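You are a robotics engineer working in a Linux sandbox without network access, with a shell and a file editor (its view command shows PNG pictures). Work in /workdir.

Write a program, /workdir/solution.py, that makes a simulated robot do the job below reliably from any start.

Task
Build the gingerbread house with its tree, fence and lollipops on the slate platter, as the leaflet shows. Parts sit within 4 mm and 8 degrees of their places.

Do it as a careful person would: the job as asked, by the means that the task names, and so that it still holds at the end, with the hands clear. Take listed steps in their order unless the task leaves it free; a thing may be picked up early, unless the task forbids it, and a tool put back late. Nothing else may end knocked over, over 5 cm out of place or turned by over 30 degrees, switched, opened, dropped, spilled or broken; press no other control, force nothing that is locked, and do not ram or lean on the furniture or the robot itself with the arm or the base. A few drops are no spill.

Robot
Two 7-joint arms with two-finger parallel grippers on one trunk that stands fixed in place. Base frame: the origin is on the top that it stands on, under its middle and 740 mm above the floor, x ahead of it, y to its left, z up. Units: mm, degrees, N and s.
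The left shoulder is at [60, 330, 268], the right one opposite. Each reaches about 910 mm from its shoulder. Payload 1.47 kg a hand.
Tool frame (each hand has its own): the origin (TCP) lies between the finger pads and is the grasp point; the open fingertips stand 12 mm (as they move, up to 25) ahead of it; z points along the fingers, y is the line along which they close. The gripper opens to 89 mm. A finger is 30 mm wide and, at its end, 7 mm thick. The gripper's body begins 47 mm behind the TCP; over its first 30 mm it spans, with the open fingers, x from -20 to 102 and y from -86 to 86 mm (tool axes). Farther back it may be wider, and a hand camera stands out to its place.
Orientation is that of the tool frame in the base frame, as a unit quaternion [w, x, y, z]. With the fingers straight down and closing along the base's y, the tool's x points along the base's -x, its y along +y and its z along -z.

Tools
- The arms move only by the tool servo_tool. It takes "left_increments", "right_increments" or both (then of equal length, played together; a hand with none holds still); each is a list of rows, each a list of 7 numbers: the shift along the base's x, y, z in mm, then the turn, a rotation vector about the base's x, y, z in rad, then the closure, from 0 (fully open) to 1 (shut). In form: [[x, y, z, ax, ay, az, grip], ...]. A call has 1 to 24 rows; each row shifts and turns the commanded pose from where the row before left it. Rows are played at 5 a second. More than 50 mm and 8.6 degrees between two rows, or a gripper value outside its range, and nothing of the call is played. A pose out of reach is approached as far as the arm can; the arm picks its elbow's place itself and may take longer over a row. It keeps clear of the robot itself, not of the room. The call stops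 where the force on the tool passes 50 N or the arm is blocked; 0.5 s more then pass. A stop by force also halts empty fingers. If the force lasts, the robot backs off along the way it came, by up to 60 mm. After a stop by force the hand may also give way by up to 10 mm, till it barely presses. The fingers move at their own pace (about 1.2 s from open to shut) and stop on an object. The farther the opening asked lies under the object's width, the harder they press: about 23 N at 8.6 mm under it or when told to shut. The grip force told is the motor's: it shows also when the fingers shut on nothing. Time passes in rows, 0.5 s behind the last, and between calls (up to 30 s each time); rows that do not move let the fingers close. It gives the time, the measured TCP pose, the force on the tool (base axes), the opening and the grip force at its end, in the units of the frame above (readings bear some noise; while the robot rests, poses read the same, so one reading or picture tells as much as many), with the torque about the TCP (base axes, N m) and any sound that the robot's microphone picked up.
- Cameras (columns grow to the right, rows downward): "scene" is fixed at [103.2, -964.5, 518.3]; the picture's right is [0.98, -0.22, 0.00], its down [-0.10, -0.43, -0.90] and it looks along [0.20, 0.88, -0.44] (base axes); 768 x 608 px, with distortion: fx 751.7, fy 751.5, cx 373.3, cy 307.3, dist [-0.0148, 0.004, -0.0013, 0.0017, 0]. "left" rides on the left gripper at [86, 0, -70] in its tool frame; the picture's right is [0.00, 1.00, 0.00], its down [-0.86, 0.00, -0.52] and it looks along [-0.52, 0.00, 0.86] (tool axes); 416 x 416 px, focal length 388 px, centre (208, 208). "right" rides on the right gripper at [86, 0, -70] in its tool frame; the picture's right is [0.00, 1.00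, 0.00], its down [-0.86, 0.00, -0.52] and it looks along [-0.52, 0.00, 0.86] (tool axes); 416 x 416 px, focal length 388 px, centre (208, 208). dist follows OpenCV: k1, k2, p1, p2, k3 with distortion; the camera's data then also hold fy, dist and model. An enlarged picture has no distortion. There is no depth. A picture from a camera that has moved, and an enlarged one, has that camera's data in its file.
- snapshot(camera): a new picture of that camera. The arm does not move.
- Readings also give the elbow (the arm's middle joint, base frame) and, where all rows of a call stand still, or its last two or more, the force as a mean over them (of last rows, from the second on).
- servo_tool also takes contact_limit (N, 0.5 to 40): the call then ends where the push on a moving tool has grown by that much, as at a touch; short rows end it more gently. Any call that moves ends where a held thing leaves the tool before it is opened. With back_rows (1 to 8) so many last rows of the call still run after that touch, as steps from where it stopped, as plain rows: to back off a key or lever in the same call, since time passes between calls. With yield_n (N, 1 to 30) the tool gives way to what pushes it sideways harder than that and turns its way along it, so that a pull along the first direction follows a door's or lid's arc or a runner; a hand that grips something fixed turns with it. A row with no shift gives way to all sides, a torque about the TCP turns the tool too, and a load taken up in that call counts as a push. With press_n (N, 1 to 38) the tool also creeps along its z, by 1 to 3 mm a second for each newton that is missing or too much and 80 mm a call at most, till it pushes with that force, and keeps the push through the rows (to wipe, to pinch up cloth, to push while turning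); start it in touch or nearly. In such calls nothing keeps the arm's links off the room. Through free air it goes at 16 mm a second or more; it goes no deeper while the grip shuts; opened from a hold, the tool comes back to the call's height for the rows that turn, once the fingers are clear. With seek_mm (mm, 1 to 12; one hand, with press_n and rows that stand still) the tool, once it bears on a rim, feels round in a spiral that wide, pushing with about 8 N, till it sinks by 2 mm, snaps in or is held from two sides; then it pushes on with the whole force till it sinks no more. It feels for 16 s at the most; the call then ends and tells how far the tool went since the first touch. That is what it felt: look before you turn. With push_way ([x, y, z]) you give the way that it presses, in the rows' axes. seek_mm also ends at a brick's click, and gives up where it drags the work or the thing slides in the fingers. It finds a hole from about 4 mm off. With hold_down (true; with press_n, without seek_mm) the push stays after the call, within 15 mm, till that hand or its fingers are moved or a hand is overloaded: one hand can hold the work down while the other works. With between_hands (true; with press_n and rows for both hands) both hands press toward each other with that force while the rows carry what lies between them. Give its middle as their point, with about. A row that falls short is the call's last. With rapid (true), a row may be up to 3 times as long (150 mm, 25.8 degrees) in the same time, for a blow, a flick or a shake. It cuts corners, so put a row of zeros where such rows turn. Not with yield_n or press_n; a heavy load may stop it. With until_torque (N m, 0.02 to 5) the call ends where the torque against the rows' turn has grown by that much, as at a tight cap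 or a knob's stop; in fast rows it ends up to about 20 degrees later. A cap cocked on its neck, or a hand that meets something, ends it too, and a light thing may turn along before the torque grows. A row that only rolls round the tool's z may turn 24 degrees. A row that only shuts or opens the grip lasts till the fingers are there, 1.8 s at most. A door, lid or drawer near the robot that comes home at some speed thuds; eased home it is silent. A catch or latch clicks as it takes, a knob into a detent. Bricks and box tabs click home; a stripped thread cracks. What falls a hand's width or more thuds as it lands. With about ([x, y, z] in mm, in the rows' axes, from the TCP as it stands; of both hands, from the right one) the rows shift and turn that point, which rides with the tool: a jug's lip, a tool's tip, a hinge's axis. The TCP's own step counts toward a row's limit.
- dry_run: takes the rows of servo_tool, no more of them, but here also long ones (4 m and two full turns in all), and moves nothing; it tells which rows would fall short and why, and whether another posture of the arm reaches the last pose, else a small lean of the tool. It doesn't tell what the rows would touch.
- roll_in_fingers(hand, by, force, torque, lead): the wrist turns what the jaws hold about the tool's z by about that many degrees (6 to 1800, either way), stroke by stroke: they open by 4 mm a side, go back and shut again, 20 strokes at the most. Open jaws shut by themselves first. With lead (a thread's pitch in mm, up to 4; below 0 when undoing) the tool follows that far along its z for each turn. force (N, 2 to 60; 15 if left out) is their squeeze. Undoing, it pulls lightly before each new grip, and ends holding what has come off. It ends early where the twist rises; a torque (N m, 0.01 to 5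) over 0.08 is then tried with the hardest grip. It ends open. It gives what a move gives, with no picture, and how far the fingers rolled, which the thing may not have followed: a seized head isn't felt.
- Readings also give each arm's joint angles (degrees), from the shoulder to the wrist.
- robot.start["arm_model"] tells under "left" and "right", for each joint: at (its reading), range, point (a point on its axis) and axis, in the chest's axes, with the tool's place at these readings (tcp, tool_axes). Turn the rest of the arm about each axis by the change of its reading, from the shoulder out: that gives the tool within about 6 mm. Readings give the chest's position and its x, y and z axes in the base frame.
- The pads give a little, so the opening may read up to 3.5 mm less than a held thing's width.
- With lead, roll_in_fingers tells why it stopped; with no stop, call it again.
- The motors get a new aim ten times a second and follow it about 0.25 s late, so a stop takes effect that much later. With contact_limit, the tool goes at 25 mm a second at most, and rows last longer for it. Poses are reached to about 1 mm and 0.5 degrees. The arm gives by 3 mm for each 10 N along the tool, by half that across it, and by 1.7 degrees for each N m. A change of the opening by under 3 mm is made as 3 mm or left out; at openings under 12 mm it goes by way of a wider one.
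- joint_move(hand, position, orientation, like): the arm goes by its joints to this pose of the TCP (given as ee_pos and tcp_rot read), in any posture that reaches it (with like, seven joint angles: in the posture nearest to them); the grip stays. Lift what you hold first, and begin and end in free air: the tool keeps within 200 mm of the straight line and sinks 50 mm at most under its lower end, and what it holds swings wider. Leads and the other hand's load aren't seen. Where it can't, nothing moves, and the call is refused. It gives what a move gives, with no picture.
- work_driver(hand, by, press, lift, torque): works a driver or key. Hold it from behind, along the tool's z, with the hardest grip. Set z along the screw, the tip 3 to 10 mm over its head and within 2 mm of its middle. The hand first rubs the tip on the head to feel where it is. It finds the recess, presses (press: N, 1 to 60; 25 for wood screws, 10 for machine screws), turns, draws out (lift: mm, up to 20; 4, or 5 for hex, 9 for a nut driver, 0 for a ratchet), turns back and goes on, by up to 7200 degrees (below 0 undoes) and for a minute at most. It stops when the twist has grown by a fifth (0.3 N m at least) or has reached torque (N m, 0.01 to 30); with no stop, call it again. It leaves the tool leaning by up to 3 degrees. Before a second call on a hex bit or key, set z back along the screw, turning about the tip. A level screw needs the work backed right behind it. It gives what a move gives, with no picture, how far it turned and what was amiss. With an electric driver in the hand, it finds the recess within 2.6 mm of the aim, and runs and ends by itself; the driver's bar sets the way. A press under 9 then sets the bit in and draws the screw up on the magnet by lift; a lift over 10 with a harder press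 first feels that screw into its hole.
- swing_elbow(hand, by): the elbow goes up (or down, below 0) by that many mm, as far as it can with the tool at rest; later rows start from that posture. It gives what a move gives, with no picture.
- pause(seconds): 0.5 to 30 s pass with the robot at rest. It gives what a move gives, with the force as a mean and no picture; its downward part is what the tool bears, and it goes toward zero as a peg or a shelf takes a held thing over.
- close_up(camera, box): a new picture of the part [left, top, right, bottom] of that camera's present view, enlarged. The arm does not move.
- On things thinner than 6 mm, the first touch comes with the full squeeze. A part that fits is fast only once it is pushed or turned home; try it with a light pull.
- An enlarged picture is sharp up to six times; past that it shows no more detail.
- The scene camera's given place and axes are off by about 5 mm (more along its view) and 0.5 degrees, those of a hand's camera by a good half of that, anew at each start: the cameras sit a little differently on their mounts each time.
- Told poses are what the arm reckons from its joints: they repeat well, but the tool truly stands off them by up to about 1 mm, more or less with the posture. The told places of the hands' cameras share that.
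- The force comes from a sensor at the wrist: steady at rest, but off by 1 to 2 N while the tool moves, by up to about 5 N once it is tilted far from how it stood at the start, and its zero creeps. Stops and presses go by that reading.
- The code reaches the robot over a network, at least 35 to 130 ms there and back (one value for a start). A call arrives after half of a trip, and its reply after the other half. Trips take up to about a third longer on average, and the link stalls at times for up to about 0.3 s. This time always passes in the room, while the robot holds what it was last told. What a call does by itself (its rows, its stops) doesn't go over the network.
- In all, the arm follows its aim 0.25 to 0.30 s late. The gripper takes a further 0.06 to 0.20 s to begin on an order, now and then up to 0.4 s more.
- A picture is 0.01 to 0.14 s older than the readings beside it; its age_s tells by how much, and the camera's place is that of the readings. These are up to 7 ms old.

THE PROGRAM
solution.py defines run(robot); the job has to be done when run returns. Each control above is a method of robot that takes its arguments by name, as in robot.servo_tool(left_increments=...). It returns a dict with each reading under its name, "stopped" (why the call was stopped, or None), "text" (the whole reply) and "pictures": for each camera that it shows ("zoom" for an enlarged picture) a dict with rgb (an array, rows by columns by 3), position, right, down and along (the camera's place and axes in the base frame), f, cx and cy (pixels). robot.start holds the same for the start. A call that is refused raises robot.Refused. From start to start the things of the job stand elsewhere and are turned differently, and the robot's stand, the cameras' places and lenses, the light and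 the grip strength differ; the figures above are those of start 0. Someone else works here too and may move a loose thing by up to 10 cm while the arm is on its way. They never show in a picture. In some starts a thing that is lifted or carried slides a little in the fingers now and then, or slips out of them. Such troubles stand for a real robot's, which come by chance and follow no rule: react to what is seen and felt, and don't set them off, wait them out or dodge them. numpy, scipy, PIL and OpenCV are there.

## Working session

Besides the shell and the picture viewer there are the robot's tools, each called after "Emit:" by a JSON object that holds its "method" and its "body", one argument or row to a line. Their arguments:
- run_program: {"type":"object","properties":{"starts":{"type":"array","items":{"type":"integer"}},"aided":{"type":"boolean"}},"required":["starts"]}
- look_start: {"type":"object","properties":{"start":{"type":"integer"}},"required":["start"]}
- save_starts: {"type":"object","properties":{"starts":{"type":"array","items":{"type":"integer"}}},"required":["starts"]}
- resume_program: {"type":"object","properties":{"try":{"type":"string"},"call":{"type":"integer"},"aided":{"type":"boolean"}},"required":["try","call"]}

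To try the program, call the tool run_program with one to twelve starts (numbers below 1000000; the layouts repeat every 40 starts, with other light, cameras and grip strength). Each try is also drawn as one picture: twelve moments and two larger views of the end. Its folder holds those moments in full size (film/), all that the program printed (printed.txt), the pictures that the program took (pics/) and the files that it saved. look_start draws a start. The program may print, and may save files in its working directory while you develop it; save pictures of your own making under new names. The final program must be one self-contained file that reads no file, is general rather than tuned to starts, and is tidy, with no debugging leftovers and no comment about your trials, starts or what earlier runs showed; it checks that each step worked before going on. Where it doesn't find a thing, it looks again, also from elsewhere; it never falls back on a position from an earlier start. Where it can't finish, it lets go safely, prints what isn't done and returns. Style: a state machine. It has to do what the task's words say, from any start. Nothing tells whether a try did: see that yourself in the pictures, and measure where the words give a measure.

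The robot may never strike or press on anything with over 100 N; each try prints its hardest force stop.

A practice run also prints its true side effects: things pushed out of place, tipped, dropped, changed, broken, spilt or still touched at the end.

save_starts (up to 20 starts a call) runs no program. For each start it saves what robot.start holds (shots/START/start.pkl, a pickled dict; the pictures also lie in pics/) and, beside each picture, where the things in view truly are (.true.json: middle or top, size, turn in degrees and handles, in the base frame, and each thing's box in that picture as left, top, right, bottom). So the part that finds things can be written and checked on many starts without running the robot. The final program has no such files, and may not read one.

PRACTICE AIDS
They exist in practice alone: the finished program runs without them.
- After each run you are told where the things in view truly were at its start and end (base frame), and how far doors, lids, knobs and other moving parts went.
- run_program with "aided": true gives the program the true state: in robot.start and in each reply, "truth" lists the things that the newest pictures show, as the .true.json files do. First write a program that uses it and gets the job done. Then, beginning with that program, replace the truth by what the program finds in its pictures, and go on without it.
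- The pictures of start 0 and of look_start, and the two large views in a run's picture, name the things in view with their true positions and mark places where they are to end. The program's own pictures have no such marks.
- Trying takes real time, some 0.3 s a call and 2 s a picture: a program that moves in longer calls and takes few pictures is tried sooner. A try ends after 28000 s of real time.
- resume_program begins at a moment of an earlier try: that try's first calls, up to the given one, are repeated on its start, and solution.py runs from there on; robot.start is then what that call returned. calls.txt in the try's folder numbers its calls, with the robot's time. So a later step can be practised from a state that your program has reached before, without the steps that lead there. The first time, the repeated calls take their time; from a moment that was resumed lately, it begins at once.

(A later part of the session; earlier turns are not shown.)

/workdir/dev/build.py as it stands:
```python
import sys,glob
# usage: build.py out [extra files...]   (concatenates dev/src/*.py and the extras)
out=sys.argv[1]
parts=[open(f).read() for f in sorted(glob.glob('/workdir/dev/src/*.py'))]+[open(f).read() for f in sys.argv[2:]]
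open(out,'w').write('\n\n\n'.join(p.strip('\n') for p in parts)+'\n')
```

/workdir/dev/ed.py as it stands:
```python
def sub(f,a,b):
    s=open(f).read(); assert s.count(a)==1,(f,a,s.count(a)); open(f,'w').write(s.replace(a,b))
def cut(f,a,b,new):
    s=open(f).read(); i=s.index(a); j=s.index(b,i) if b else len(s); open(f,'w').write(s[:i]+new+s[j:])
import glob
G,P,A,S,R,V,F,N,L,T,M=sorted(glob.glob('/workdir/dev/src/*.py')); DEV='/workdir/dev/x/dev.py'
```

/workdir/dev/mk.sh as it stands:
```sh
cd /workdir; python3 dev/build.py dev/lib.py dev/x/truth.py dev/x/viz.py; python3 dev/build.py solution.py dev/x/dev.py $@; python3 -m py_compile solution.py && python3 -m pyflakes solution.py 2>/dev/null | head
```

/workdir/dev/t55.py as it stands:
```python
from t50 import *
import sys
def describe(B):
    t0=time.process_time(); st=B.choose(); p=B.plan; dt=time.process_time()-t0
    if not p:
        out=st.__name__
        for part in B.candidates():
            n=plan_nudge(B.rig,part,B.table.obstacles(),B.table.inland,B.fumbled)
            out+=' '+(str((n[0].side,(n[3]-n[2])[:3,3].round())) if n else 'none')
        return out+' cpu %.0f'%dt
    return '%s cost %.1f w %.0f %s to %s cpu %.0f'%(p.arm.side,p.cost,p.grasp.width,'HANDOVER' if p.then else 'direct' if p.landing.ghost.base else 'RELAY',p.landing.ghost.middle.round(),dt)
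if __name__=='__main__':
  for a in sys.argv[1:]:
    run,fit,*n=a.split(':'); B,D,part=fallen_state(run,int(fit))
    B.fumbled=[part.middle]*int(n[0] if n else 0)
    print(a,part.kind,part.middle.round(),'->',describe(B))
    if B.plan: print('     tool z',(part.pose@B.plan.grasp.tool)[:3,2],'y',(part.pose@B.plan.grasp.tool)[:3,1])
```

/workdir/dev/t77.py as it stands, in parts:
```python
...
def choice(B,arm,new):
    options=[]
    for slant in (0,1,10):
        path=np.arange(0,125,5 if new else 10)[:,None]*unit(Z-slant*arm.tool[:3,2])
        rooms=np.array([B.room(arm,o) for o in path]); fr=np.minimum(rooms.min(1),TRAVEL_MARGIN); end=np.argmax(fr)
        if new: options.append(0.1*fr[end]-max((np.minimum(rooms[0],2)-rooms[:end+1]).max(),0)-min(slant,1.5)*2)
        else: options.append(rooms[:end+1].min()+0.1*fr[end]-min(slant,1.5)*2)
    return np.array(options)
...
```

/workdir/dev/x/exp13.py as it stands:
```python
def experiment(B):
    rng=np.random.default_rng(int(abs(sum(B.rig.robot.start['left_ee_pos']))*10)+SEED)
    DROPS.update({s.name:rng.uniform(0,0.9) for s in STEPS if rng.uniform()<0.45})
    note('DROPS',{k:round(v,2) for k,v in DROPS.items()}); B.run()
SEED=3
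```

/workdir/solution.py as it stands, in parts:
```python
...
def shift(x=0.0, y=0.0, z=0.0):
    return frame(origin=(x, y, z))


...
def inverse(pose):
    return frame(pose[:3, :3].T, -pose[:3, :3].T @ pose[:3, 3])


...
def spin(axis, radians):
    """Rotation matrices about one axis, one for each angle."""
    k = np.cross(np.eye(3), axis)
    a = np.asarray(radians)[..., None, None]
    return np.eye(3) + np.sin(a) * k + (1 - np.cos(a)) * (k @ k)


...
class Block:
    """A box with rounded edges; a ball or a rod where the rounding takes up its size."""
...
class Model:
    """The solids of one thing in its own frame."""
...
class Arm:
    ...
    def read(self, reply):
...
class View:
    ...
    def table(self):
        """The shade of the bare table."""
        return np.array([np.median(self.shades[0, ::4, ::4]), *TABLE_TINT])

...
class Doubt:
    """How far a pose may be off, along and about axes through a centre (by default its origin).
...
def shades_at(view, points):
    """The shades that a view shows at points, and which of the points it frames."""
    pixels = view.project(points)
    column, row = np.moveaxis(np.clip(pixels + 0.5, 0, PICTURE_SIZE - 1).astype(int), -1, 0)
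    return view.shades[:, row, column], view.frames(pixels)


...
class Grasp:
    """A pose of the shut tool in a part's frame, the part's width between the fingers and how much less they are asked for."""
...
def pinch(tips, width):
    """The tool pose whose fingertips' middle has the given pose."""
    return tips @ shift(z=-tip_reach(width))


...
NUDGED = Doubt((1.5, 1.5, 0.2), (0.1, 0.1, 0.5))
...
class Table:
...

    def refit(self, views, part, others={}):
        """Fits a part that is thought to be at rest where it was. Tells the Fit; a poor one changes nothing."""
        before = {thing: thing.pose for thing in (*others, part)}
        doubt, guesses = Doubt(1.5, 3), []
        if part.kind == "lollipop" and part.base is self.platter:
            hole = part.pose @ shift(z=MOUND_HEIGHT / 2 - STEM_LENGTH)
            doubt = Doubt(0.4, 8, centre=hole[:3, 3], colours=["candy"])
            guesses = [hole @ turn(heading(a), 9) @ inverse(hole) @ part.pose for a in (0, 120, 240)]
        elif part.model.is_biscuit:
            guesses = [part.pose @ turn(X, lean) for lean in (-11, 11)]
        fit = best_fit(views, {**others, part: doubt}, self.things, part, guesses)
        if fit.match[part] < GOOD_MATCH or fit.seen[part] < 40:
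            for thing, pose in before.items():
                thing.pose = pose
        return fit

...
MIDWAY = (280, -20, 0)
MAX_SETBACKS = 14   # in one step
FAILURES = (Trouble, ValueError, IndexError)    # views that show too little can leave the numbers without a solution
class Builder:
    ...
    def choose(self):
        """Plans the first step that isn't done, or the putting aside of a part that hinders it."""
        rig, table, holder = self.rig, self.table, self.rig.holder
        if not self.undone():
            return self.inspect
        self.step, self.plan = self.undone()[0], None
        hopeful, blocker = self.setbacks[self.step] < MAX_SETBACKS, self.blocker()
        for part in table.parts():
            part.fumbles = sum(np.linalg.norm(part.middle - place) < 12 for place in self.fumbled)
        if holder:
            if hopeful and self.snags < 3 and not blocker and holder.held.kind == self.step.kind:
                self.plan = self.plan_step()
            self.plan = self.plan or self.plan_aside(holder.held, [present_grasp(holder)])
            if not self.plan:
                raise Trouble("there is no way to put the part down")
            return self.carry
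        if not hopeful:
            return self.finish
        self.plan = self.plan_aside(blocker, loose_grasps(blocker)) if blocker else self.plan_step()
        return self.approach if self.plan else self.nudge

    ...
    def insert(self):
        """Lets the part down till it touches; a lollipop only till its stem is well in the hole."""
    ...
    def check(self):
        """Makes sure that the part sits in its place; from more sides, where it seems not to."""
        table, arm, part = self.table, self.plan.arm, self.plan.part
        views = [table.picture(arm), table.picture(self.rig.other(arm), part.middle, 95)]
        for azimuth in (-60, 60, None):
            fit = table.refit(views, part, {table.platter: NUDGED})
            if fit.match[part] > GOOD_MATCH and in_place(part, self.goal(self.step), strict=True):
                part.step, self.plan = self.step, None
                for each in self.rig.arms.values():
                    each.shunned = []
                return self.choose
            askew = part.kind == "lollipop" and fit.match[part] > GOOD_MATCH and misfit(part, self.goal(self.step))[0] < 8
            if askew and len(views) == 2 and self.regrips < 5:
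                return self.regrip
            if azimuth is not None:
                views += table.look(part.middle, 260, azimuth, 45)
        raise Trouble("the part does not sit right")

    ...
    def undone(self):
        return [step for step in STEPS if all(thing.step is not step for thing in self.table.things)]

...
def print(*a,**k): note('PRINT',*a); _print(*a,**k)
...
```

```bash
cd /workdir/dev; cat src/07_fit.py
```

```text
# ----------------------------------------------------------------------------- fitting models to views


def ramp(value, zero, one):
    return np.clip((value - zero) / (one - zero), 0, 1)


def shades(rgb, cast=(0, 0, 0)):
    """Brightness, redness and yellowness of colours, with the camera's tone curve and colour cast undone."""
    r, g, b = np.moveaxis(np.log((rgb + 6) / (330 - rgb)), -1, 0)
    return np.array([(r + g + b) / 3 - cast[0], r - g - cast[1], g - b - cast[2]])


def boundary(colour, inner, outer):
    """How well two shades, just inside and just outside an outline, suit a thing of this colour."""
    (light, red, yellow), (light_out, red_out, yellow_out) = inner, outer
    lighter, warmer = light - light_out, red + yellow - red_out - yellow_out
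    if colour == "biscuit":
        return ramp(red, 0.55, 0.78) * ramp(red - red_out, 0.1, 0.42)
    if colour == "candy":
        return ramp(red - yellow, 0.15, 0.45) * ramp(yellow, -0.3, -0.1) * ramp(red - yellow - red_out + yellow_out, 0.1, 0.4)
    if colour == "wood":
        return ramp(red, 0.2, 0.35) * ramp(red, 1.25, 1.0) * ramp(warmer, 0.05, 0.28)
    if colour == "gumdrop":
        return ramp(red, -0.2, -0.5) * ramp(red_out - red, 0.12, 0.5)
    if colour == "slate":
        return ramp(red + yellow, 0.55, 0.25) * ramp(-lighter, 0.3, 0.9) * ramp(-warmer, 0.05, 0.25)
    tint = np.abs(red) + np.abs(yellow)
    on_dark = ramp(tint, 0.65, 0.35) * ramp(lighter, 0.2, 0.8)
    on_wood = ramp(tint, 0.65, 0.35) * ramp(-warmer, 0.08, 0.28) * ramp(lighter, -1.5, -0.8)
    shaded = 0.8 * ramp(tint, 0.95, 0.7) * ramp(-lighter, 0.13, 0.4) * ramp(-lighter, 2.6, 1.9)
    return {"icing": on_dark, "paper": on_wood, "white": np.max([on_dark, on_wood, shaded], axis=0)}[colour]


def outline(edges, pose, eye):
    """The points of a model's edges that lie on its outline from an eye, and their outward normals."""
    centres = apply(pose, edges[:, :3])
    across = np.cross(edges[:, 3:6] @ pose[:3, :3].T, unit(eye - centres))
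    facing = dot(unit(across), edges[:, 6:9] @ pose[:3, :3].T)
    sharp = np.linalg.norm(across, axis=1) > 0.25
    points, normals = [], []
    for sign in (-1, 1):
        keep = sharp & (sign * facing >= edges[:, 9] - 0.02)
        normals.append(sign * unit(across[keep]))
        points.append(centres[keep] + edges[keep, 10:] * normals[-1])
    return np.vstack(points), np.vstack(normals)


def open_outline(view, thing, colour, things):
    """The part of a thing's outline that a view shows against something of another colour."""
    eye = view.pose[:3, 3]
    points, normals = outline(thing.model.edges[colour], thing.pose, eye)
    keep = view.frames(view.project(points), 6)
    points, normals = points[keep], normals[keep]
    beside = points + 0.8 * normals
    keep = ~hidden(eye, beside, things + view.fingers, view.robot)
    if colour == "biscuit":
        biscuits = [t for t in things if colour in t.model.edges]
        keep &= ~strikes(beside + 0.7 * normals, unit(beside - eye), np.full(len(points), 500.0), biscuits)
    return points[keep], normals[keep]


def edge_offsets(view, colour, points, normals, reach):
    """How far out along its normal each outline point is really seen, and how surely."""
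    pixel = np.median(np.linalg.norm(points - view.pose[:3, 3], axis=1)) / view.f
    step = max(pixel / 2, 0.15)
    count = int(reach / step) + 5
    offsets = step * np.arange(-count, count + 1)
    line = view.colours(points[:, None] + offsets[:, None] * normals[:, None])
    inner, outer = (line[:, :-8] + line[:, 1:-7]) / 2, (line[:, 7:-1] + line[:, 8:]) / 2
    slope = np.maximum(dot(line[:, 5:-3] - line[:, 3:-5], unit(outer - inner)), 0)
    suits = boundary(colour, shades(inner, view.arm.cast), shades(outer, view.arm.cast))
    peaks = (slope[:, 1:-1] >= slope[:, :-2]) & (slope[:, 1:-1] > slope[:, 2:])
    nearness = np.exp(-0.5 * (offsets[5:-5] / reach) ** 2)
    merit = peaks * suits[:, 1:-1] * slope[:, 1:-1] ** 0.3 * nearness
    rows, best = np.arange(len(points)), merit.argmax(1) + 1
    before, at, after = (slope[rows, best + i] for i in (-1, 0, 1))
    fraction = np.clip(0.5 * (after - before) / np.maximum(2 * at - before - after, 1e-6), -0.5, 0.5)
    return offsets[best + 4] + step * fraction, suits[rows, best] * (merit.max(1) > 0), pixel


def displaced(pose, centre, axes, change):
    """A pose shifted along and turned about axes through a centre."""
    rotation = Rotation.from_rotvec(axes @ change[3:]).as_matrix()
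    return frame(rotation @ pose[:3, :3], centre + rotation @ (pose[:3, 3] - centre) + axes @ change[:3])


class Doubt:
    """How far a pose may be off, along and about axes through a centre (by default its origin).

    With colours, only the edges of these colours are to settle it.
    """

    def __init__(self, shifts, turns, axes=np.eye(3), centre=None, colours=None):
        self.axes, self.centre, self.colours = axes, centre, colours
        self.spread = np.concatenate([np.broadcast_to(shifts, 3), np.radians(np.broadcast_to(turns, 3))])

    def effect(self, points, normals, centre):
        return np.hstack([normals @ self.axes, np.cross(points - centre, normals) @ self.axes])


RESTING = Doubt((8, 8, 0.2), (0.1, 0.1, 6))
FREE = Doubt(8, 12)
ARM_PLAY = Doubt(0.6, 0.1)
NO_PLAY = Doubt(0.01, 0.01)
MOUNT_PLAY = Doubt(2.5, 0.35)
GOOD_MATCH = 0.5
SURE_MATCH = 0.7


class Fit:
    """Moves the doubted things till their outlines meet the edges in the views.

    match: for each, the share of its open outline that met an edge; seen: that outline's point count.
    With calibrate, the cameras' mounts are corrected too.
    """

    def __init__(self, views, doubts, things, reach=6.0, play=ARM_PLAY, calibrate=False):
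        self.views, self.doubts, self.play = views, doubts, play
        self.things = [*doubts, *(t for t in things if t not in doubts)]
        self.mounts = {view.arm: view.arm.correction for view in views}
        self.anchors = {thing: (thing.pose, thing.pose[:3, 3] if doubt.centre is None else doubt.centre)
                        for thing, doubt in doubts.items()}
        unknowns = {**doubts, **dict.fromkeys(views, play),
                    **dict.fromkeys(self.mounts, MOUNT_PLAY if calibrate else NO_PLAY)}
        self.slots = {key: slice(6 * i, 6 * i + 6) for i, key in enumerate(unknowns)}
        self.prior = np.concatenate([doubt.spread for doubt in unknowns.values()]) ** -2.0
        self.change = np.zeros(len(self.prior))
        self.update()
        for span in (reach, reach, 0.6 * reach, 0.4 * reach, 1.5, 1.5):
            self.improve(max(span, 1.5))
        for view in views:
            if calibrate:
                view.arm.correction, view.arm.calibrated = self.mount(view.arm), True
            view.pose = view.told @ view.arm.correction

    def mount(self, arm):
        return self.mounts[arm] @ displaced(np.eye(4), np.zeros(3), np.eye(3), self.change[self.slots[arm]])

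    def update(self):
        for thing, (pose, centre) in self.anchors.items():
            thing.pose = displaced(pose, centre, self.doubts[thing].axes, self.change[self.slots[thing]])
        for view in self.views:
            pose = view.told @ self.mount(view.arm)
            view.pose = displaced(pose, pose[:3, 3], np.eye(3), self.change[self.slots[view]])

    def improve(self, reach):
        """One round: finds the edges near the outlines and solves for the changes, robustly."""
        found = [(np.zeros((0, len(self.prior))), *np.zeros((4, 0)))]
        for view, (number, thing) in itertools.product(self.views, enumerate(self.doubts)):
            for colour in self.doubts[thing].colours or thing.model.edges:
                points, normals = open_outline(view, thing, colour, self.things)
                if len(points):
                    offsets, sureness, pixel = edge_offsets(view, colour, points, normals, reach)
                    eye, effect = view.pose[:3, 3], np.zeros((len(points), len(self.prior)))
                    effect[:, self.slots[thing]] = self.doubts[thing].effect(points, normals, self.anchors[thing][1])
                    effect[:, self.slots[view]] = -self.play.effect(points, normals, eye)
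                    effect[:, self.slots[view.arm]] = -Doubt(1, 1, view.pose[:3, :3]).effect(points, normals, eye)
                    found.append((effect, offsets, sureness, np.full(len(points), 0.35 + 0.4 * pixel),
                                  np.full(len(points), number)))
        effect, offsets, sureness, noise, owner = map(np.concatenate, zip(*found))
        step = np.zeros(len(self.prior))
        for tolerance in np.array([1.0, 0.5, 0.3, 0.2]) * reach:
            misses = (offsets - effect @ step) / np.maximum(noise, tolerance)
            weighted = effect.T * (sureness / (1 + misses ** 2) ** 2 / (2 * noise) ** 2)
            information = weighted @ effect + np.diag(self.prior)
            step = np.linalg.solve(information, weighted @ offsets - self.prior * self.change)
        self.change += step
        self.update()
        met = (sureness > 0.2) & (np.abs(offsets - effect @ step) < 1.5 * noise)
        self.seen = {thing: int((owner == i).sum()) for i, thing in enumerate(self.doubts)}
        self.match = {thing: met[owner == i].sum() / (self.seen[thing] + 3) for i, thing in enumerate(self.doubts)}
        self.poses = {thing: thing.pose for thing in self.doubts}


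def best_fit(views, doubts, things, part, guesses):
    """Fits the doubted things with the part as it is thought to be, turned over, or as guessed; the best fit stays."""
    def merit(fit):
        return (fit.match[part] - 0.3) * fit.seen[part]

    before, best = {thing: thing.pose for thing in doubts}, None
    likely = [part.pose @ flip for flip in look_alikes(part.kind)] if part.upset else [part.pose]
    for count, guess in enumerate(likely + guesses, 1):
        for thing, pose in {**before, part: guess}.items():
            thing.pose = pose
        fit = Fit(views, doubts, things)
        if best is None or merit(fit) > merit(best) + 3 + 0.15 * abs(merit(best)):
            best = fit
        if best.match[part] > SURE_MATCH and count >= len(likely):
            break
    for thing, pose in best.poses.items():
        thing.pose = pose
    return best


def stem_signs(view, points, across):
    """How much the view looks like a lollipop's stem at points: plain, with an edge on either flank."""
    _, red, yellow = shades(view.colours(points), view.arm.cast)
    flanks = []
    for side in (-1, 1):
        inner, outer = (shades(view.colours(points + side * out * across)) for out in (1.75, 2.75))
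        flanks.append(ramp(np.linalg.norm((inner - outer).T * (1, 2, 2), axis=-1).T, 0.1, 0.5))
    return ramp(np.abs(red) + np.abs(yellow), 1.15, 0.85) * np.minimum(*flanks) - 0.15


def aim_stem(views, lollipop, ways, things, credits=0.0):
    """Turns a lollipop about its ball till its stem lies the likeliest of the ways.

    Tells how many mm more of the stem the views show that way than any clearly different way.
    Each way starts out with its credit of mm.
    """
    ball, others = lollipop.pose[:3, 3], [thing for thing in things if thing is not lollipop]
    stems = ball + ways[:, None] * np.arange(BALL_RADIUS + 2, STEM_LENGTH - 1)[:, None]
    stem = -lollipop.pose[:3, 2]
    shown = np.zeros(len(ways)) + credits
    for view in views:
        eye = view.pose[:3, 3]
        across = np.cross(ways, unit(eye - ball))
        screens = np.vstack([view.robot, (*ball, BALL_RADIUS)])
        clear = ~hidden(eye, stems.reshape(-1, 3), others + view.fingers, screens).reshape(len(ways), -1)
        signs = clear * view.frames(view.project(stems)) * stem_signs(view, stems, unit(across)[:, None])
        shown += np.linalg.norm(across, axis=1) * signs.sum(1)
    alike = angle_between(ways, ways[np.argmax(shown)]) < 8
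    best = unit((alike * np.exp(shown - shown.max())) @ ways)
    lollipop.pose = frame(turn(np.cross(stem, best), angle_between(stem, best))[:3, :3] @ lollipop.pose[:3, :3], ball)
    return shown.max() - shown[~alike].max(initial=0)


def fit_held(views, arm, doubts, things, trust=0.0):
    """Fits what a hand holds, which may have slid and swung between the pads. Tells whether that is sure.

    The way that a lollipop's stem is thought to lie is credited with trust mm.
    """
    part, pads = arm.held, arm.pads()
    axes, centre = pads[:3, :3], pads[:3, 3]
    if part.kind == "roof" and GUMDROP.distance(apply(inverse(part.pose), centre)) < 0:
        part.upset = False
    slips = [shift(z=7), shift(-7), shift(7), shift(z=15)]
    if part.kind == "lollipop":
        doubt = Doubt((3, 1, 4), 0.01, axes, colours=["candy"])
    else:
        doubt = Doubt((3, 1, 4), (2, 5, 3), axes, centre)
        swings = [turn(Y, side * swing) for swing in (10, 20, 32, 45, 60) for side in (-1, 1)]
        slips = swings[:2] + slips + swings[2:]
    fit = best_fit(views, {**doubts, part: doubt}, things, part, [pads @ slip @ inverse(pads) @ part.pose for slip in slips])
    if min(fit.match.values()) < GOOD_MATCH or part.kind != "lollipop":
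        return min(fit.match.values()) >= GOOD_MATCH
    swings, tilts = np.mgrid[-45:46, -12:13:1.2].reshape(2, -1)
    ways = dot(axes @ spin(Y, np.radians(swings)), unit(np.outer(np.radians(tilts), Y) - arm.grip[:3, 2])[:, None])
    credits = trust * ramp(angle_between(ways, -part.pose[:3, 2]), 9, 3) - 1.1 * np.abs(tilts)
    return aim_stem(views, part, ways, things, credits) > 6
```

```bash
cd /workdir/dev; cat src/08_find.py; cat meas.py
```

```text
# ----------------------------------------------------------------------------- finding things

TABLE = ((-20, -720), (680, 420))
FLAT = turn(X, 90)
LEAFLET_LEAN = 36.0


class Pattern:
    """A thing in one stance, with what rides on it, to be sought at any spot and heading.

    members: (kind, pose) pairs, the thing first; mark: a point of it that shows the colour;
    width: how coarsely its outline is probed; circle: after how many degrees it repeats.
    """

    def __init__(self, members, colour, mark, width=3.0, circle=360, doubt=RESTING):
        self.members, self.colour, self.width, self.doubt = members, colour, width, doubt
        self.mark = np.array(mark, float)
        probes = {}
        for kind, pose in members:
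            for shade, edges in MODELS[kind].edges.items():
                points, normals = outline(edges, pose, 1e5 * (pose[:3, 1] if shade == "biscuit" else Z))
                depth = 2.2 if shade == "white" else width
                pairs = np.stack([points - depth * normals, points + width * normals], axis=1)
                probes[shade] = [*probes.get(shade, []), *(pairs - self.mark * (X + Y))]
        self.probes = {shade: np.array(pairs)[np.linspace(0, len(pairs) - 1, 60).astype(int)]
                       for shade, pairs in probes.items() if shade != "icing"}
        radius = max(np.linalg.norm(pairs[..., :2], axis=-1).max() for pairs in self.probes.values())
        self.headings = np.linspace(0, circle, int(np.radians(circle) * radius / (1.6 * width)), endpoint=False)

    def pose(self, spot, degrees):
        return shift(*spot) @ turn(Z, degrees) @ shift(*-self.mark[:2]) @ self.members[0][1]

    def settle(self, views, pose, known):
        """The match and the members, fitted from a first guess at the thing's pose."""
        things = [Thing(self.members[0][0], pose)]
        things += [Thing(kind, pose @ place, things[0]) for kind, place in self.members[1:]]
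        views = [view for view in views if view.frames(view.project(pose[:3, 3]), -120)]
        play = ARM_PLAY if all(view.arm.calibrated for view in views) else MOUNT_PLAY
        match = Fit(views, {things[0]: self.doubt}, known + things, 1.7 * self.width, play).match[things[0]]
        if len(things) > 1:
            fit = Fit(views, dict.fromkeys(things[1:], Doubt((1, 1, 0.2), 0.3)), known + things, 2.0, play)
            match = (match + np.mean(list(fit.match.values()))) / 2
        return match, things


def shades_at(view, points):
    """The shades that a view shows at points, and which of the points it frames."""
    pixels = view.project(points)
    column, row = np.moveaxis(np.clip(pixels + 0.5, 0, PICTURE_SIZE - 1).astype(int), -1, 0)
    return view.shades[:, row, column], view.frames(pixels)


def marked_spots(views, pattern, region, known):
    """The spots of a grid that show the pattern's colour where no known thing accounts for it."""
    grid = np.mgrid[tuple(slice(low, high, pattern.width) for low, high in zip(*region))].reshape(2, -1).T
    points = np.column_stack([grid, np.full(len(grid), pattern.mark[2])])
    votes, chances = np.zeros((2, len(grid)))
    for view in views:
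        shade, framed = shades_at(view, points)
        shown = framed & (boundary(pattern.colour, shade, view.table) > 0.3)
        marks, eye = np.flatnonzero(shown), view.pose[:3, 3]
        alike = [thing for thing in known if pattern.colour in thing.model.edges or thing.kind == "leaflet"]
        taken = strikes(np.tile(eye, (len(marks), 1)), unit(points[marks] - eye), np.full(len(marks), 2e3), alike)
        votes[marks[~taken]] += 1
        chances += framed
    return grid[(votes > 0) & (votes >= chances / 3)]


def guesses(views, pattern, region, known, count):
    """The likeliest distinct (score, pose) guesses for a pattern."""
    spots = marked_spots(views, pattern, region, known)
    spot, turning = np.divmod(np.arange(len(spots) * len(pattern.headings)), len(pattern.headings))
    turns = spin(Z, np.radians(pattern.headings))
    for stride, kept in ((12, 20000), (5, 2500), (1, 2500)):
        scores = np.zeros(len(spot))
        for colour, pairs in pattern.probes.items():
            turned = np.einsum("hij,pkj->hpki", turns, pairs[::stride]).astype(np.float32)
            total, framed = np.zeros((2, len(spot)))
            for view in views:
                rows = np.flatnonzero(view.frames(view.project(np.insert(spots, 2, 0, axis=1)), -60)[spot])
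                for part in np.array_split(rows, len(rows) // 20000 + 1):
                    shade, seen = shades_at(view, turned[turning[part]] + np.insert(spots[spot[part]], 2, 0, axis=1)[:, None, None])
                    inner, outer, seen = shade[..., 0], shade[..., 1], seen.all(-1)
                    total[part] += (seen * (boundary(colour, inner, outer) + boundary(colour, inner, view.table))).mean(1)
                    framed[part] += seen.mean(1)
            scores += total / (2 * framed + 0.5) / len(pattern.probes)
        best = np.argsort(-scores)[:kept]
        spot, turning, scores = spot[best], turning[best], scores[best]
    found = []
    while len(spot) and len(found) < count:
        found.append((scores[0], pattern.pose(spots[spot[0]], pattern.headings[turning[0]])))
        apart = np.linalg.norm(spots[spot] - spots[spot[0]], axis=1) > 4 * pattern.width
        apart |= np.cos(np.radians(pattern.headings[turning] - pattern.headings[turning[0]])) < 0.95
        spot, turning, scores = spot[apart], turning[apart], scores[apart]
    return found


def find(views, patterns, known, region=TABLE, tries=4):
    """The things of the pattern that fits the views best, or None."""
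    options = [(score, pattern, pose) for pattern in patterns
               for score, pose in guesses(views, pattern, region, known, tries)]
    options.sort(key=lambda option: -option[0])
    fitted = [pattern.settle(views, pose, known) for _, pattern, pose in options[:tries]]
    fitted = [(match, things) for match, things in fitted if things[0].kind not in KIT or not clashes(things[0], known)]
    return max([(GOOD_MATCH, None), *fitted], key=lambda result: result[0])[1]


def platter_pattern():
    return Pattern([("platter", np.eye(4))], "slate", (0, -35, SLATE_TOP), 8.0)


def leaflet_pattern():
    """The leaflet, facing the robot to within 40 degrees."""
    return Pattern([("leaflet", turn(Z, -40) @ turn(Y, LEAFLET_LEAN))], "paper", (5, -4, 10), 8.0, circle=80)


def rack_pattern(kind, riders):
    return Pattern([(kind, np.eye(4)), *riders], "wood", (0, 0, RACK_FLOOR), 4.0)


def lying(kind):
    """The pose of a part that lies on the table."""
    if kind == "candy stick":
        return shift(z=6) @ turn(Y, 90)
    if kind == "lollipop":
        return shift(z=BALL_RADIUS) @ turn(Y, 80)
    return shift(z=Biscuit.HALF_THICKNESS) @ FLAT


def lying_pattern(kind, support=0.0):
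    """A part as it lies on a level support of this height."""
    members = [(kind, shift(z=support) @ lying(kind))]
    if kind == "roof":
        return Pattern(members, "gumdrop", (0, 0, support + 14), circle=180)
    if kind == "candy stick":
        return Pattern(members, "candy", (8, 0, support + 10), 2.5)
    if kind == "lollipop":
        return Pattern(members, "candy", (0, 0, support + BALL_RADIUS), 2.5, doubt=Doubt((8, 8, 0.5), (4, 4, 10)))
    return Pattern(members, "biscuit", (15, -12, support + 6))


# ----------------------------------------------------------------------------- finding fallen parts


class Stains:
    """Where the views show a part's colour that no known thing accounts for."""

    CELL = 4

    def __init__(self, views, kind, known):
        self.views, self.maps = views, []
        self.colour = MODELS[kind].colour
        screens = [thing for thing in known if thing.kind in KIT or thing.kind == "trunk"]
        leaflets = [thing for thing in known if thing.kind == "leaflet"]
        cells = PICTURE_SIZE // self.CELL
        pixels = (np.mgrid[:cells, :cells].T.reshape(-1, 2) + 0.5) * self.CELL - 0.5
        icing = cv2.getStructuringElement(cv2.MORPH_ELLIPSE, (11, 11) if self.colour == "biscuit" else (3, 3))
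        for view in views:
            eye, rays = view.pose[:3, 3], apply(view.pose, 800 * np.insert((pixels - view.centre) / view.f, 2, 1, axis=1))
            taken, printed = (cv2.resize(cv2.dilate(mask.reshape(cells, cells).astype(np.uint8), np.ones((3, 3))),
                                         (PICTURE_SIZE, PICTURE_SIZE), interpolation=cv2.INTER_NEAREST)
                              for mask in (hidden(eye, rays, screens + view.fingers, view.robot),
                                           hidden(eye, rays, leaflets, view.robot)))
            stained = boundary(self.colour, view.shades, view.table).astype(np.float32)
            stained = cv2.morphologyEx(cv2.medianBlur(stained, 3), cv2.MORPH_CLOSE, icing)
            self.maps.append(cv2.GaussianBlur(np.where(taken, 0.3 * stained - 0.3, (2 - 0.6 * printed) * stained - 1), (0, 0), 1.0))

    def votes(self, points, normals=None):
        """For each point, the mean over the views that frame it: from 1, stained, to -1, surely not.

        Given the normals of rows of points in a plane, a view counts less the more edge-on it sees them.
        """
        total, count = np.zeros((2, *points.shape[:-1]), np.float32)
        for view, stains in zip(self.views, self.maps):
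            pixels = view.project(points)
            column, row = np.moveaxis(np.clip(pixels + 0.5, 0, PICTURE_SIZE - 1).astype(int), -1, 0)
            framed = view.frames(pixels)
            facing = 1 if normals is None else 0.2 + np.abs(dot(normals, unit(points[:, 0] - view.pose[:3, 3])))[:, None]
            total += facing * framed * stains[row, column]
            count += framed
        return total / (count + 0.3)

    def seeds(self, region, height):
        """The points of a region, up to a height, where the part may be."""
        grid = np.mgrid[(*(slice(low, high, 5.0) for low, high in zip(*region)), slice(4, height, 5.0))]
        points = grid.reshape(3, -1).T
        return points[self.votes(points) > 0.3]


def breed_poses(stains, model, seeds, count):
    """Distinct poses, evolved from random ones at the seeds, in which a model best fills the stains."""
    random = np.random.default_rng(0)
    body = model.filling(48)
    middle = body.mean(0)

    def merit(turns, centres):
        points = (body - middle) @ turns.transpose(0, 2, 1) + centres[:, None]
        votes = stains.votes(points, turns[:, :, 1] if model.is_biscuit else None)
        return votes.mean(1) + 0.1 * np.minimum(points[..., 2].min(1), 0)

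    size = 16000
    tilts = Rotation.from_rotvec(random.normal(size=(size, 3)) * random.choice([0.1, 0.4, 1.5], (size, 1)))
    turns = spin(Z, random.uniform(0, 2 * np.pi, size)) @ tilts.as_matrix() @ spin(X, random.choice([-1, 0, 1], size) * np.pi / 2)
    centres = random.choice(seeds, size) - dot(turns, random.choice(body - middle, size)[:, None]) / 2
    merits = merit(turns, centres)
    for scale, kept in zip(np.geomspace(1, 0.12, 18), np.geomspace(400, 60, 18).astype(int)):
        best = np.argsort(-merits)[:kept]
        steps = scale * random.normal(size=(2, 10, kept, 3)) * np.minimum(np.arange(10), 1)[:, None, None]
        turns = Rotation.from_rotvec(0.2 * steps[0].reshape(-1, 3)).as_matrix() @ np.tile(turns[best], (10, 1, 1))
        centres = (centres[best] + 5 * steps[1]).reshape(-1, 3)
        merits = merit(turns, centres)
        winners = merits.reshape(10, kept).argmax(0) * kept + np.arange(kept)
        turns, centres, merits = turns[winners], centres[winners], merits[winners]
    poses = []
    for i in np.argsort(-merits):
        pose = frame(turns[i], centres[i] - turns[i] @ middle)
        cloud = apply(pose, body)
        if len(poses) < count and all(model.distance(apply(inverse(other), cloud)).max() > 4 for other in poses):
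            poses.append(pose)
    return poses


def lay_flat(views, part, known):
    """Where a part seems to lie on the bare table, fits it as lying exactly so."""
    if not part.model.is_biscuit:
        part.pose = z_along(part.pose[:3, 2], part.pose[:3, 3])
    elif part.pose[2, 1] < 0 and part.kind != "roof":
        part.pose = part.pose @ turn(Z, 180)
    flat = lying(part.kind)
    flat = shift(*part.pose[:2, 3]) @ turn(Z, bearing(part.pose[:3, 2]) - bearing(flat[:3, 2])) @ flat
    distance, angle = gap(flat, part.pose)
    if distance < 3.5 and angle < 4.5:
        part.pose = flat
        Fit(views, {part: RESTING}, known, 3.0)


def find_fallen(views, kind, known, region):
    """The match and a part in whatever pose it came to rest in within a region; the part may be None."""
    stains = Stains(views, kind, known)
    seeds = stains.seeds(region, 130)
    most, best = GOOD_MATCH, None
    if not len(seeds):
        return most, best
    flips = look_alikes(kind)
    for pose in (pose @ flip for pose in breed_poses(stains, MODELS[kind], seeds, 10 // len(flips)) for flip in flips):
        part = Thing(kind, pose)
        if kind == "lollipop":
            ways = unit(np.random.default_rng(0).normal(size=(3000, 3)))
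            aim_stem(views, part, ways[pose[2, 3] + STEM_LENGTH * ways[:, 2] > -4], known)
        for reach in (6.0, 3.0):
            fit = Fit(views, {part: Doubt(4, 6, centre=part.middle)}, known, reach)
        if fit.match[part] > most and fit.seen[part] > 60 and not clashes(part, known):
            most, best = fit.match[part], part
    if best is not None:
        lay_flat(views, best, known)
    return most, best
# meas.py: reads 'truly, at the end' lines on stdin; the offsets of the parts' middles from their places
from lib import *
import re
for line in sys.stdin:
    it=[(n.strip(),np.array(eval(p)),float(t)) for n,p,t in re.findall(r'([a-z ]+) middle (\[[^\]]*\]), turned (-?[\d.]+)',line)]
    if not it: continue
    _,c,a=next(i for i in it if 'platter' in i[0])
    def rel(a): return shift(c[0],c[1])@turn(Z,a+90)
    def table(a):
        out=[]
        for s in STEPS:
            g=Thing(s.kind,rel(a)@s.pose); key={'wall':'side wall','roof':'roof'}.get(s.kind,s.kind)
            cands=[(np.linalg.norm((p-g.middle)[:2]),p[2]-g.middle[2],t) for n,p,t in it if key in n and 'holder' not in n]
            d,dz,t=min(cands) if cands else (99,0,0)
            out.append((s.name,d,dz,abs((t-a+45)%90-45)))
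        return out
    o=table(a)
    print(' '.join('%s %.1f'%(''.join(w[0] for w in n.split()),d) for n,d,dz,t in o),'| worst xy %.1f, z %.1f, turn %.0f'%(max(x[1] for x in o),max(abs(x[2]) for x in o if 'roof' not in x[0]),max(x[3] for x in o if 'lolli' not in x[0])))
```

```bash
cd /workdir/dev; cat > e200.py <<'E'
from ed import *
sub(M,"MAX_SETBACKS = 14   #","MAX_SETBACKS = 18   #")
sub(T,'''    def refit(self, views, part, others={}):
        """Fits a part that is thought to be at rest where it was. Tells the Fit; a poor one changes nothing."""
''','''    def refit(self, views, part, with_platter=False):
        """Fits a part that is thought to be at rest where it was. Tells the Fit; a poor one changes nothing."""
        others = {self.platter: NUDGED} if with_platter else {}
''')
sub(M,"table.refit(views, part, {table.platter: NUDGED})","table.refit(views, part, with_platter=True)")
E
python3 e200.py; grep -n "refit(" src/* x/dev.py; sh mk.sh; cd /workdir; python3 dev/build.py solution.py; python3 -m py_compile solution.py; python3 -m pyflakes solution.py; wc solution.py; grep -n -i -E "truth|open\(|pickle|debug|note\(|trial|start [0-9]|\.save|imwrite" solution.py; awk '{ if (length>135) print FILENAME": "FNR": "length }' solution.py; cp -r dev/src dev/src_bak15; cp solution.py dev/final15.py
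```

```text
src/10_stock.py:186:    def refit(self, views, part, with_platter=False):
src/10_stock.py:217:        fit = self.refit(views, part)
src/10_stock.py:220:            fit = self.refit(views, part)
src/11_machine.py:225:            fit = table.refit(views, part, with_platter=True)
  2600  15879 131390 solution.py
solution.py: 1667: 139
python3.13: No module named pyflakes
```

```bash
cd /workdir; python3 - <<'E'
import ast,re,collections,builtins
src=open('solution.py').read(); t=ast.parse(src)
words=collections.Counter()
for n in ast.walk(t):
    if isinstance(n,ast.Name) and isinstance(n.ctx,ast.Load): words[n.id]+=1
    if isinstance(n,ast.Attribute) and isinstance(n.ctx,ast.Load): words[n.attr]+=1
# unused top-level names, methods, attributes
for n in ast.walk(t):
    if isinstance(n,(ast.FunctionDef,ast.ClassDef)) and not words[n.name] and not n.name.startswith('__'): print('unused def',n.name)
    if isinstance(n,ast.Attribute) and isinstance(n.ctx,ast.Store) and not words[n.attr]: print('unused attr',n.attr)
for n in t.body:
    if isinstance(n,ast.Assign):
        for m in ast.walk(n):
            if isinstance(m,ast.Name) and isinstance(m.ctx,ast.Store) and not words[m.id]: print('unused const',m.id)
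# unused locals / args
for f in ast.walk(t):
    if isinstance(f,ast.FunctionDef):
        loads={m.id for m in ast.walk(f) if isinstance(m,ast.Name) and isinstance(m.ctx,ast.Load)}
        aug={m.target.id for m in ast.walk(f) if isinstance(m,ast.AugAssign) and isinstance(m.target,ast.Name)}
        stores={m.id for m in ast.walk(f) if isinstance(m,ast.Name) and isinstance(m.ctx,ast.Store)}|{a.arg for a in f.args.args}
        for s in stores-loads-{'_','self'}: print('unused local',f.name,s)
# undefined names
import symtable
top={s.get_name() for s in symtable.symtable(src,'s','exec').get_symbols() if s.is_assigned() or s.is_imported() or s.is_namespace()}
def walk(tb):
    for s in tb.get_symbols():
        if s.is_global() and s.get_name() not in top and not hasattr(builtins,s.get_name()): print('undefined',tb.get_name(),s.get_name())
    for c in tb.get_children(): walk(c)
walk(symtable.symtable(src,'s','exec'))
E
sed -n 1667p solution.py; awk '{ if (length>128) print FNR": "length }' solution.py | wc -l; grep -n "print(" solution.py
```

```text
unused const FREE
unused local choose rig
            found.append(Grasp(inverse(thing.pose) @ pinch(tips @ shift(15, 0, depth + 1) @ flip, 4.5), 4.5, 4 - grip / 12 - depth / 4, 6))
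6
213:        self.footprint = Footprint(inside, low, self.CELL)
1932:    return Thing("clutter", np.eye(4), model=Model(Clutter(Footprint(marked, grid[0, 0], 8))))
2177:                print(f"{self.step.name if self.step else 'looking'}: {trouble}")
2443:                print(f"leaving: {trouble}")
2444:        print(f"Not done: {', '.join(step.name for step in self.undone())}." if self.undone() else "The house is built.")
```

```bash
cd /workdir/dev; grep -n "FREE" src/* x/dev.py x/exp13.py | head; cat > e201.py <<'E'
from ed import *
sub(F,"FREE = Doubt(8, 12)\n","")
sub(M,"        rig, table, holder = self.rig, self.table, self.rig.holder\n        if not self.undone():","        table, holder = self.table, self.rig.holder\n        if not self.undone():")
sub(L,"""            found.append(Grasp(inverse(thing.pose) @ pinch(tips @ shift(15, 0, depth + 1) @ flip, 4.5), 4.5, 4 - grip / 12 - depth / 4, 6))
""","""            tool = pinch(tips @ shift(15, 0, depth + 1) @ flip, 4.5)
            found.append(Grasp(inverse(thing.pose) @ tool, 4.5, 4 - grip / 12 - depth / 4, 6))
""")
E
python3 e201.py; cd /workdir; python3 dev/build.py solution.py; awk '{ if (length>128) print FNR": "$0 }' solution.py
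```

```text
src/07_fit.py:103:FREE = Doubt(8, 12)
311:     "stick rest": Model(Block((0, 0, 3), (80, 26, 6)), *[Block((x, y, 6), (10, 6.5, 12)) for x in (-30, 30) for y in (-9.75, 9.75)]),
1394:                     shade, seen = shades_at(view, turned[turning[part]] + np.insert(spots[spot[part]], 2, 0, axis=1)[:, None, None])
1478:             self.maps.append(cv2.GaussianBlur(np.where(taken, 0.3 * stained - 0.3, (2 - 0.6 * printed) * stained - 1), (0, 0), 1.0))
1515:     turns = spin(Z, random.uniform(0, 2 * np.pi, size)) @ tilts.as_matrix() @ spin(X, random.choice([-1, 0, 1], size) * np.pi / 2)
2112:         """Checks a part against the views, or more of them: it is forgotten if it is gone, and serves no step if it has shifted."""
```

```bash
cd /workdir/dev; cat > e202.py <<'E'
from ed import *
sub(P,'''Model(Block((0, 0, 3), (80, 26, 6)), *[Block((x, y, 6)''','''Model(Block((0, 0, 3), (80, 26, 6)),
                        *[Block((x, y, 6)''')
sub(N,'''                    shade, seen = shades_at(view, turned[turning[part]] + np.insert(spots[spot[part]], 2, 0, axis=1)[:, None, None])
''','''                    places = np.insert(spots[spot[part]], 2, 0, axis=1)
                    shade, seen = shades_at(view, turned[turning[part]] + places[:, None, None])
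''')
sub(N,'''            self.maps.append(cv2.GaussianBlur(np.where(taken, 0.3 * stained - 0.3, (2 - 0.6 * printed) * stained - 1), (0, 0), 1.0))
''','''            votes = np.where(taken, 0.3 * stained - 0.3, (2 - 0.6 * printed) * stained - 1)
            self.maps.append(cv2.GaussianBlur(votes, (0, 0), 1.0))
''')
sub(N,'''    turns = spin(Z, random.uniform(0, 2 * np.pi, size)) @ tilts.as_matrix() @ spin(X, random.choice([-1, 0, 1], size) * np.pi / 2)
''','''    turns = spin(Z, random.uniform(0, 2 * np.pi, size)) @ tilts.as_matrix() \\
        @ spin(X, random.choice([-1, 0, 1], size) * np.pi / 2)
''')
sub(T,'''        """Checks a part against the views, or more of them: it is forgotten if it is gone, and serves no step if it has shifted."""
''','''        """Checks a part against the views, or more of them. Gone, it is forgotten; shifted, it serves no step."""
''')
E
python3 e202.py; sh mk.sh; python3 t55.py 053_start141:78 2>&1 | tail -3; cd /workdir; python3 dev/build.py solution.py; python3 -m py_compile solution.py; python3 -c "import solution; print('ok')"; diff dev/final15.py solution.py; rm -r dev/src_bak15; cp -r dev/src dev/src_bak15; cp solution.py dev/final15.py
```

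```text
053_start141:78 wall [ 487. -585.    3.] -> right cost 2.7 w 56 HANDOVER to [188.  73.  63.] cpu 8
     tool z [ 0. -0. -1.] y [-0.92 -0.39 -0.  ]
ok
311c311,312
<     "stick rest": Model(Block((0, 0, 3), (80, 26, 6)), *[Block((x, y, 6), (10, 6.5, 12)) for x in (-30, 30) for y in (-9.75, 9.75)]),
---
>     "stick rest": Model(Block((0, 0, 3), (80, 26, 6)),
>                         *[Block((x, y, 6), (10, 6.5, 12)) for x in (-30, 30) for y in (-9.75, 9.75)]),
1163d1163
< FREE = Doubt(8, 12)
1395c1395,1396
<                     shade, seen = shades_at(view, turned[turning[part]] + np.insert(spots[spot[part]], 2, 0, axis=1)[:, None, None])
---
>                     places = np.insert(spots[spot[part]], 2, 0, axis=1)
>                     shade, seen = shades_at(view, turned[turning[part]] + places[:, None, None])
1479c1480,1481
<             self.maps.append(cv2.GaussianBlur(np.where(taken, 0.3 * stained - 0.3, (2 - 0.6 * printed) * stained - 1), (0, 0), 1.0))
---
>             votes = np.where(taken, 0.3 * stained - 0.3, (2 - 0.6 * printed) * stained - 1)
>             self.maps.append(cv2.GaussianBlur(votes, (0, 0), 1.0))
1516c1518,1519
<     turns = spin(Z, random.uniform(0, 2 * np.pi, size)) @ tilts.as_matrix() @ spin(X, random.choice([-1, 0, 1], size) * np.pi / 2)
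---
>     turns = spin(Z, random.uniform(0, 2 * np.pi, size)) @ tilts.as_matrix() \
>         @ spin(X, random.choice([-1, 0, 1], size) * np.pi / 2)
1667c1670,1671
<             found.append(Grasp(inverse(thing.pose) @ pinch(tips @ shift(15, 0, depth + 1) @ flip, 4.5), 4.5, 4 - grip / 12 - depth / 4, 6))
---
>             tool = pinch(tips @ shift(15, 0, depth + 1) @ flip, 4.5)
>             found.append(Grasp(inverse(thing.pose) @ tool, 4.5, 4 - grip / 12 - depth / 4, 6))
2112c2116
<         """Checks a part against the views, or more of them: it is forgotten if it is gone, and serves no step if it has shifted."""
---
>         """Checks a part against the views, or more of them. Gone, it is forgotten; shifted, it serves no step."""
2207c2211
<         rig, table, holder = self.rig, self.table, self.rig.holder
---
>         table, holder = self.table, self.rig.holder
```

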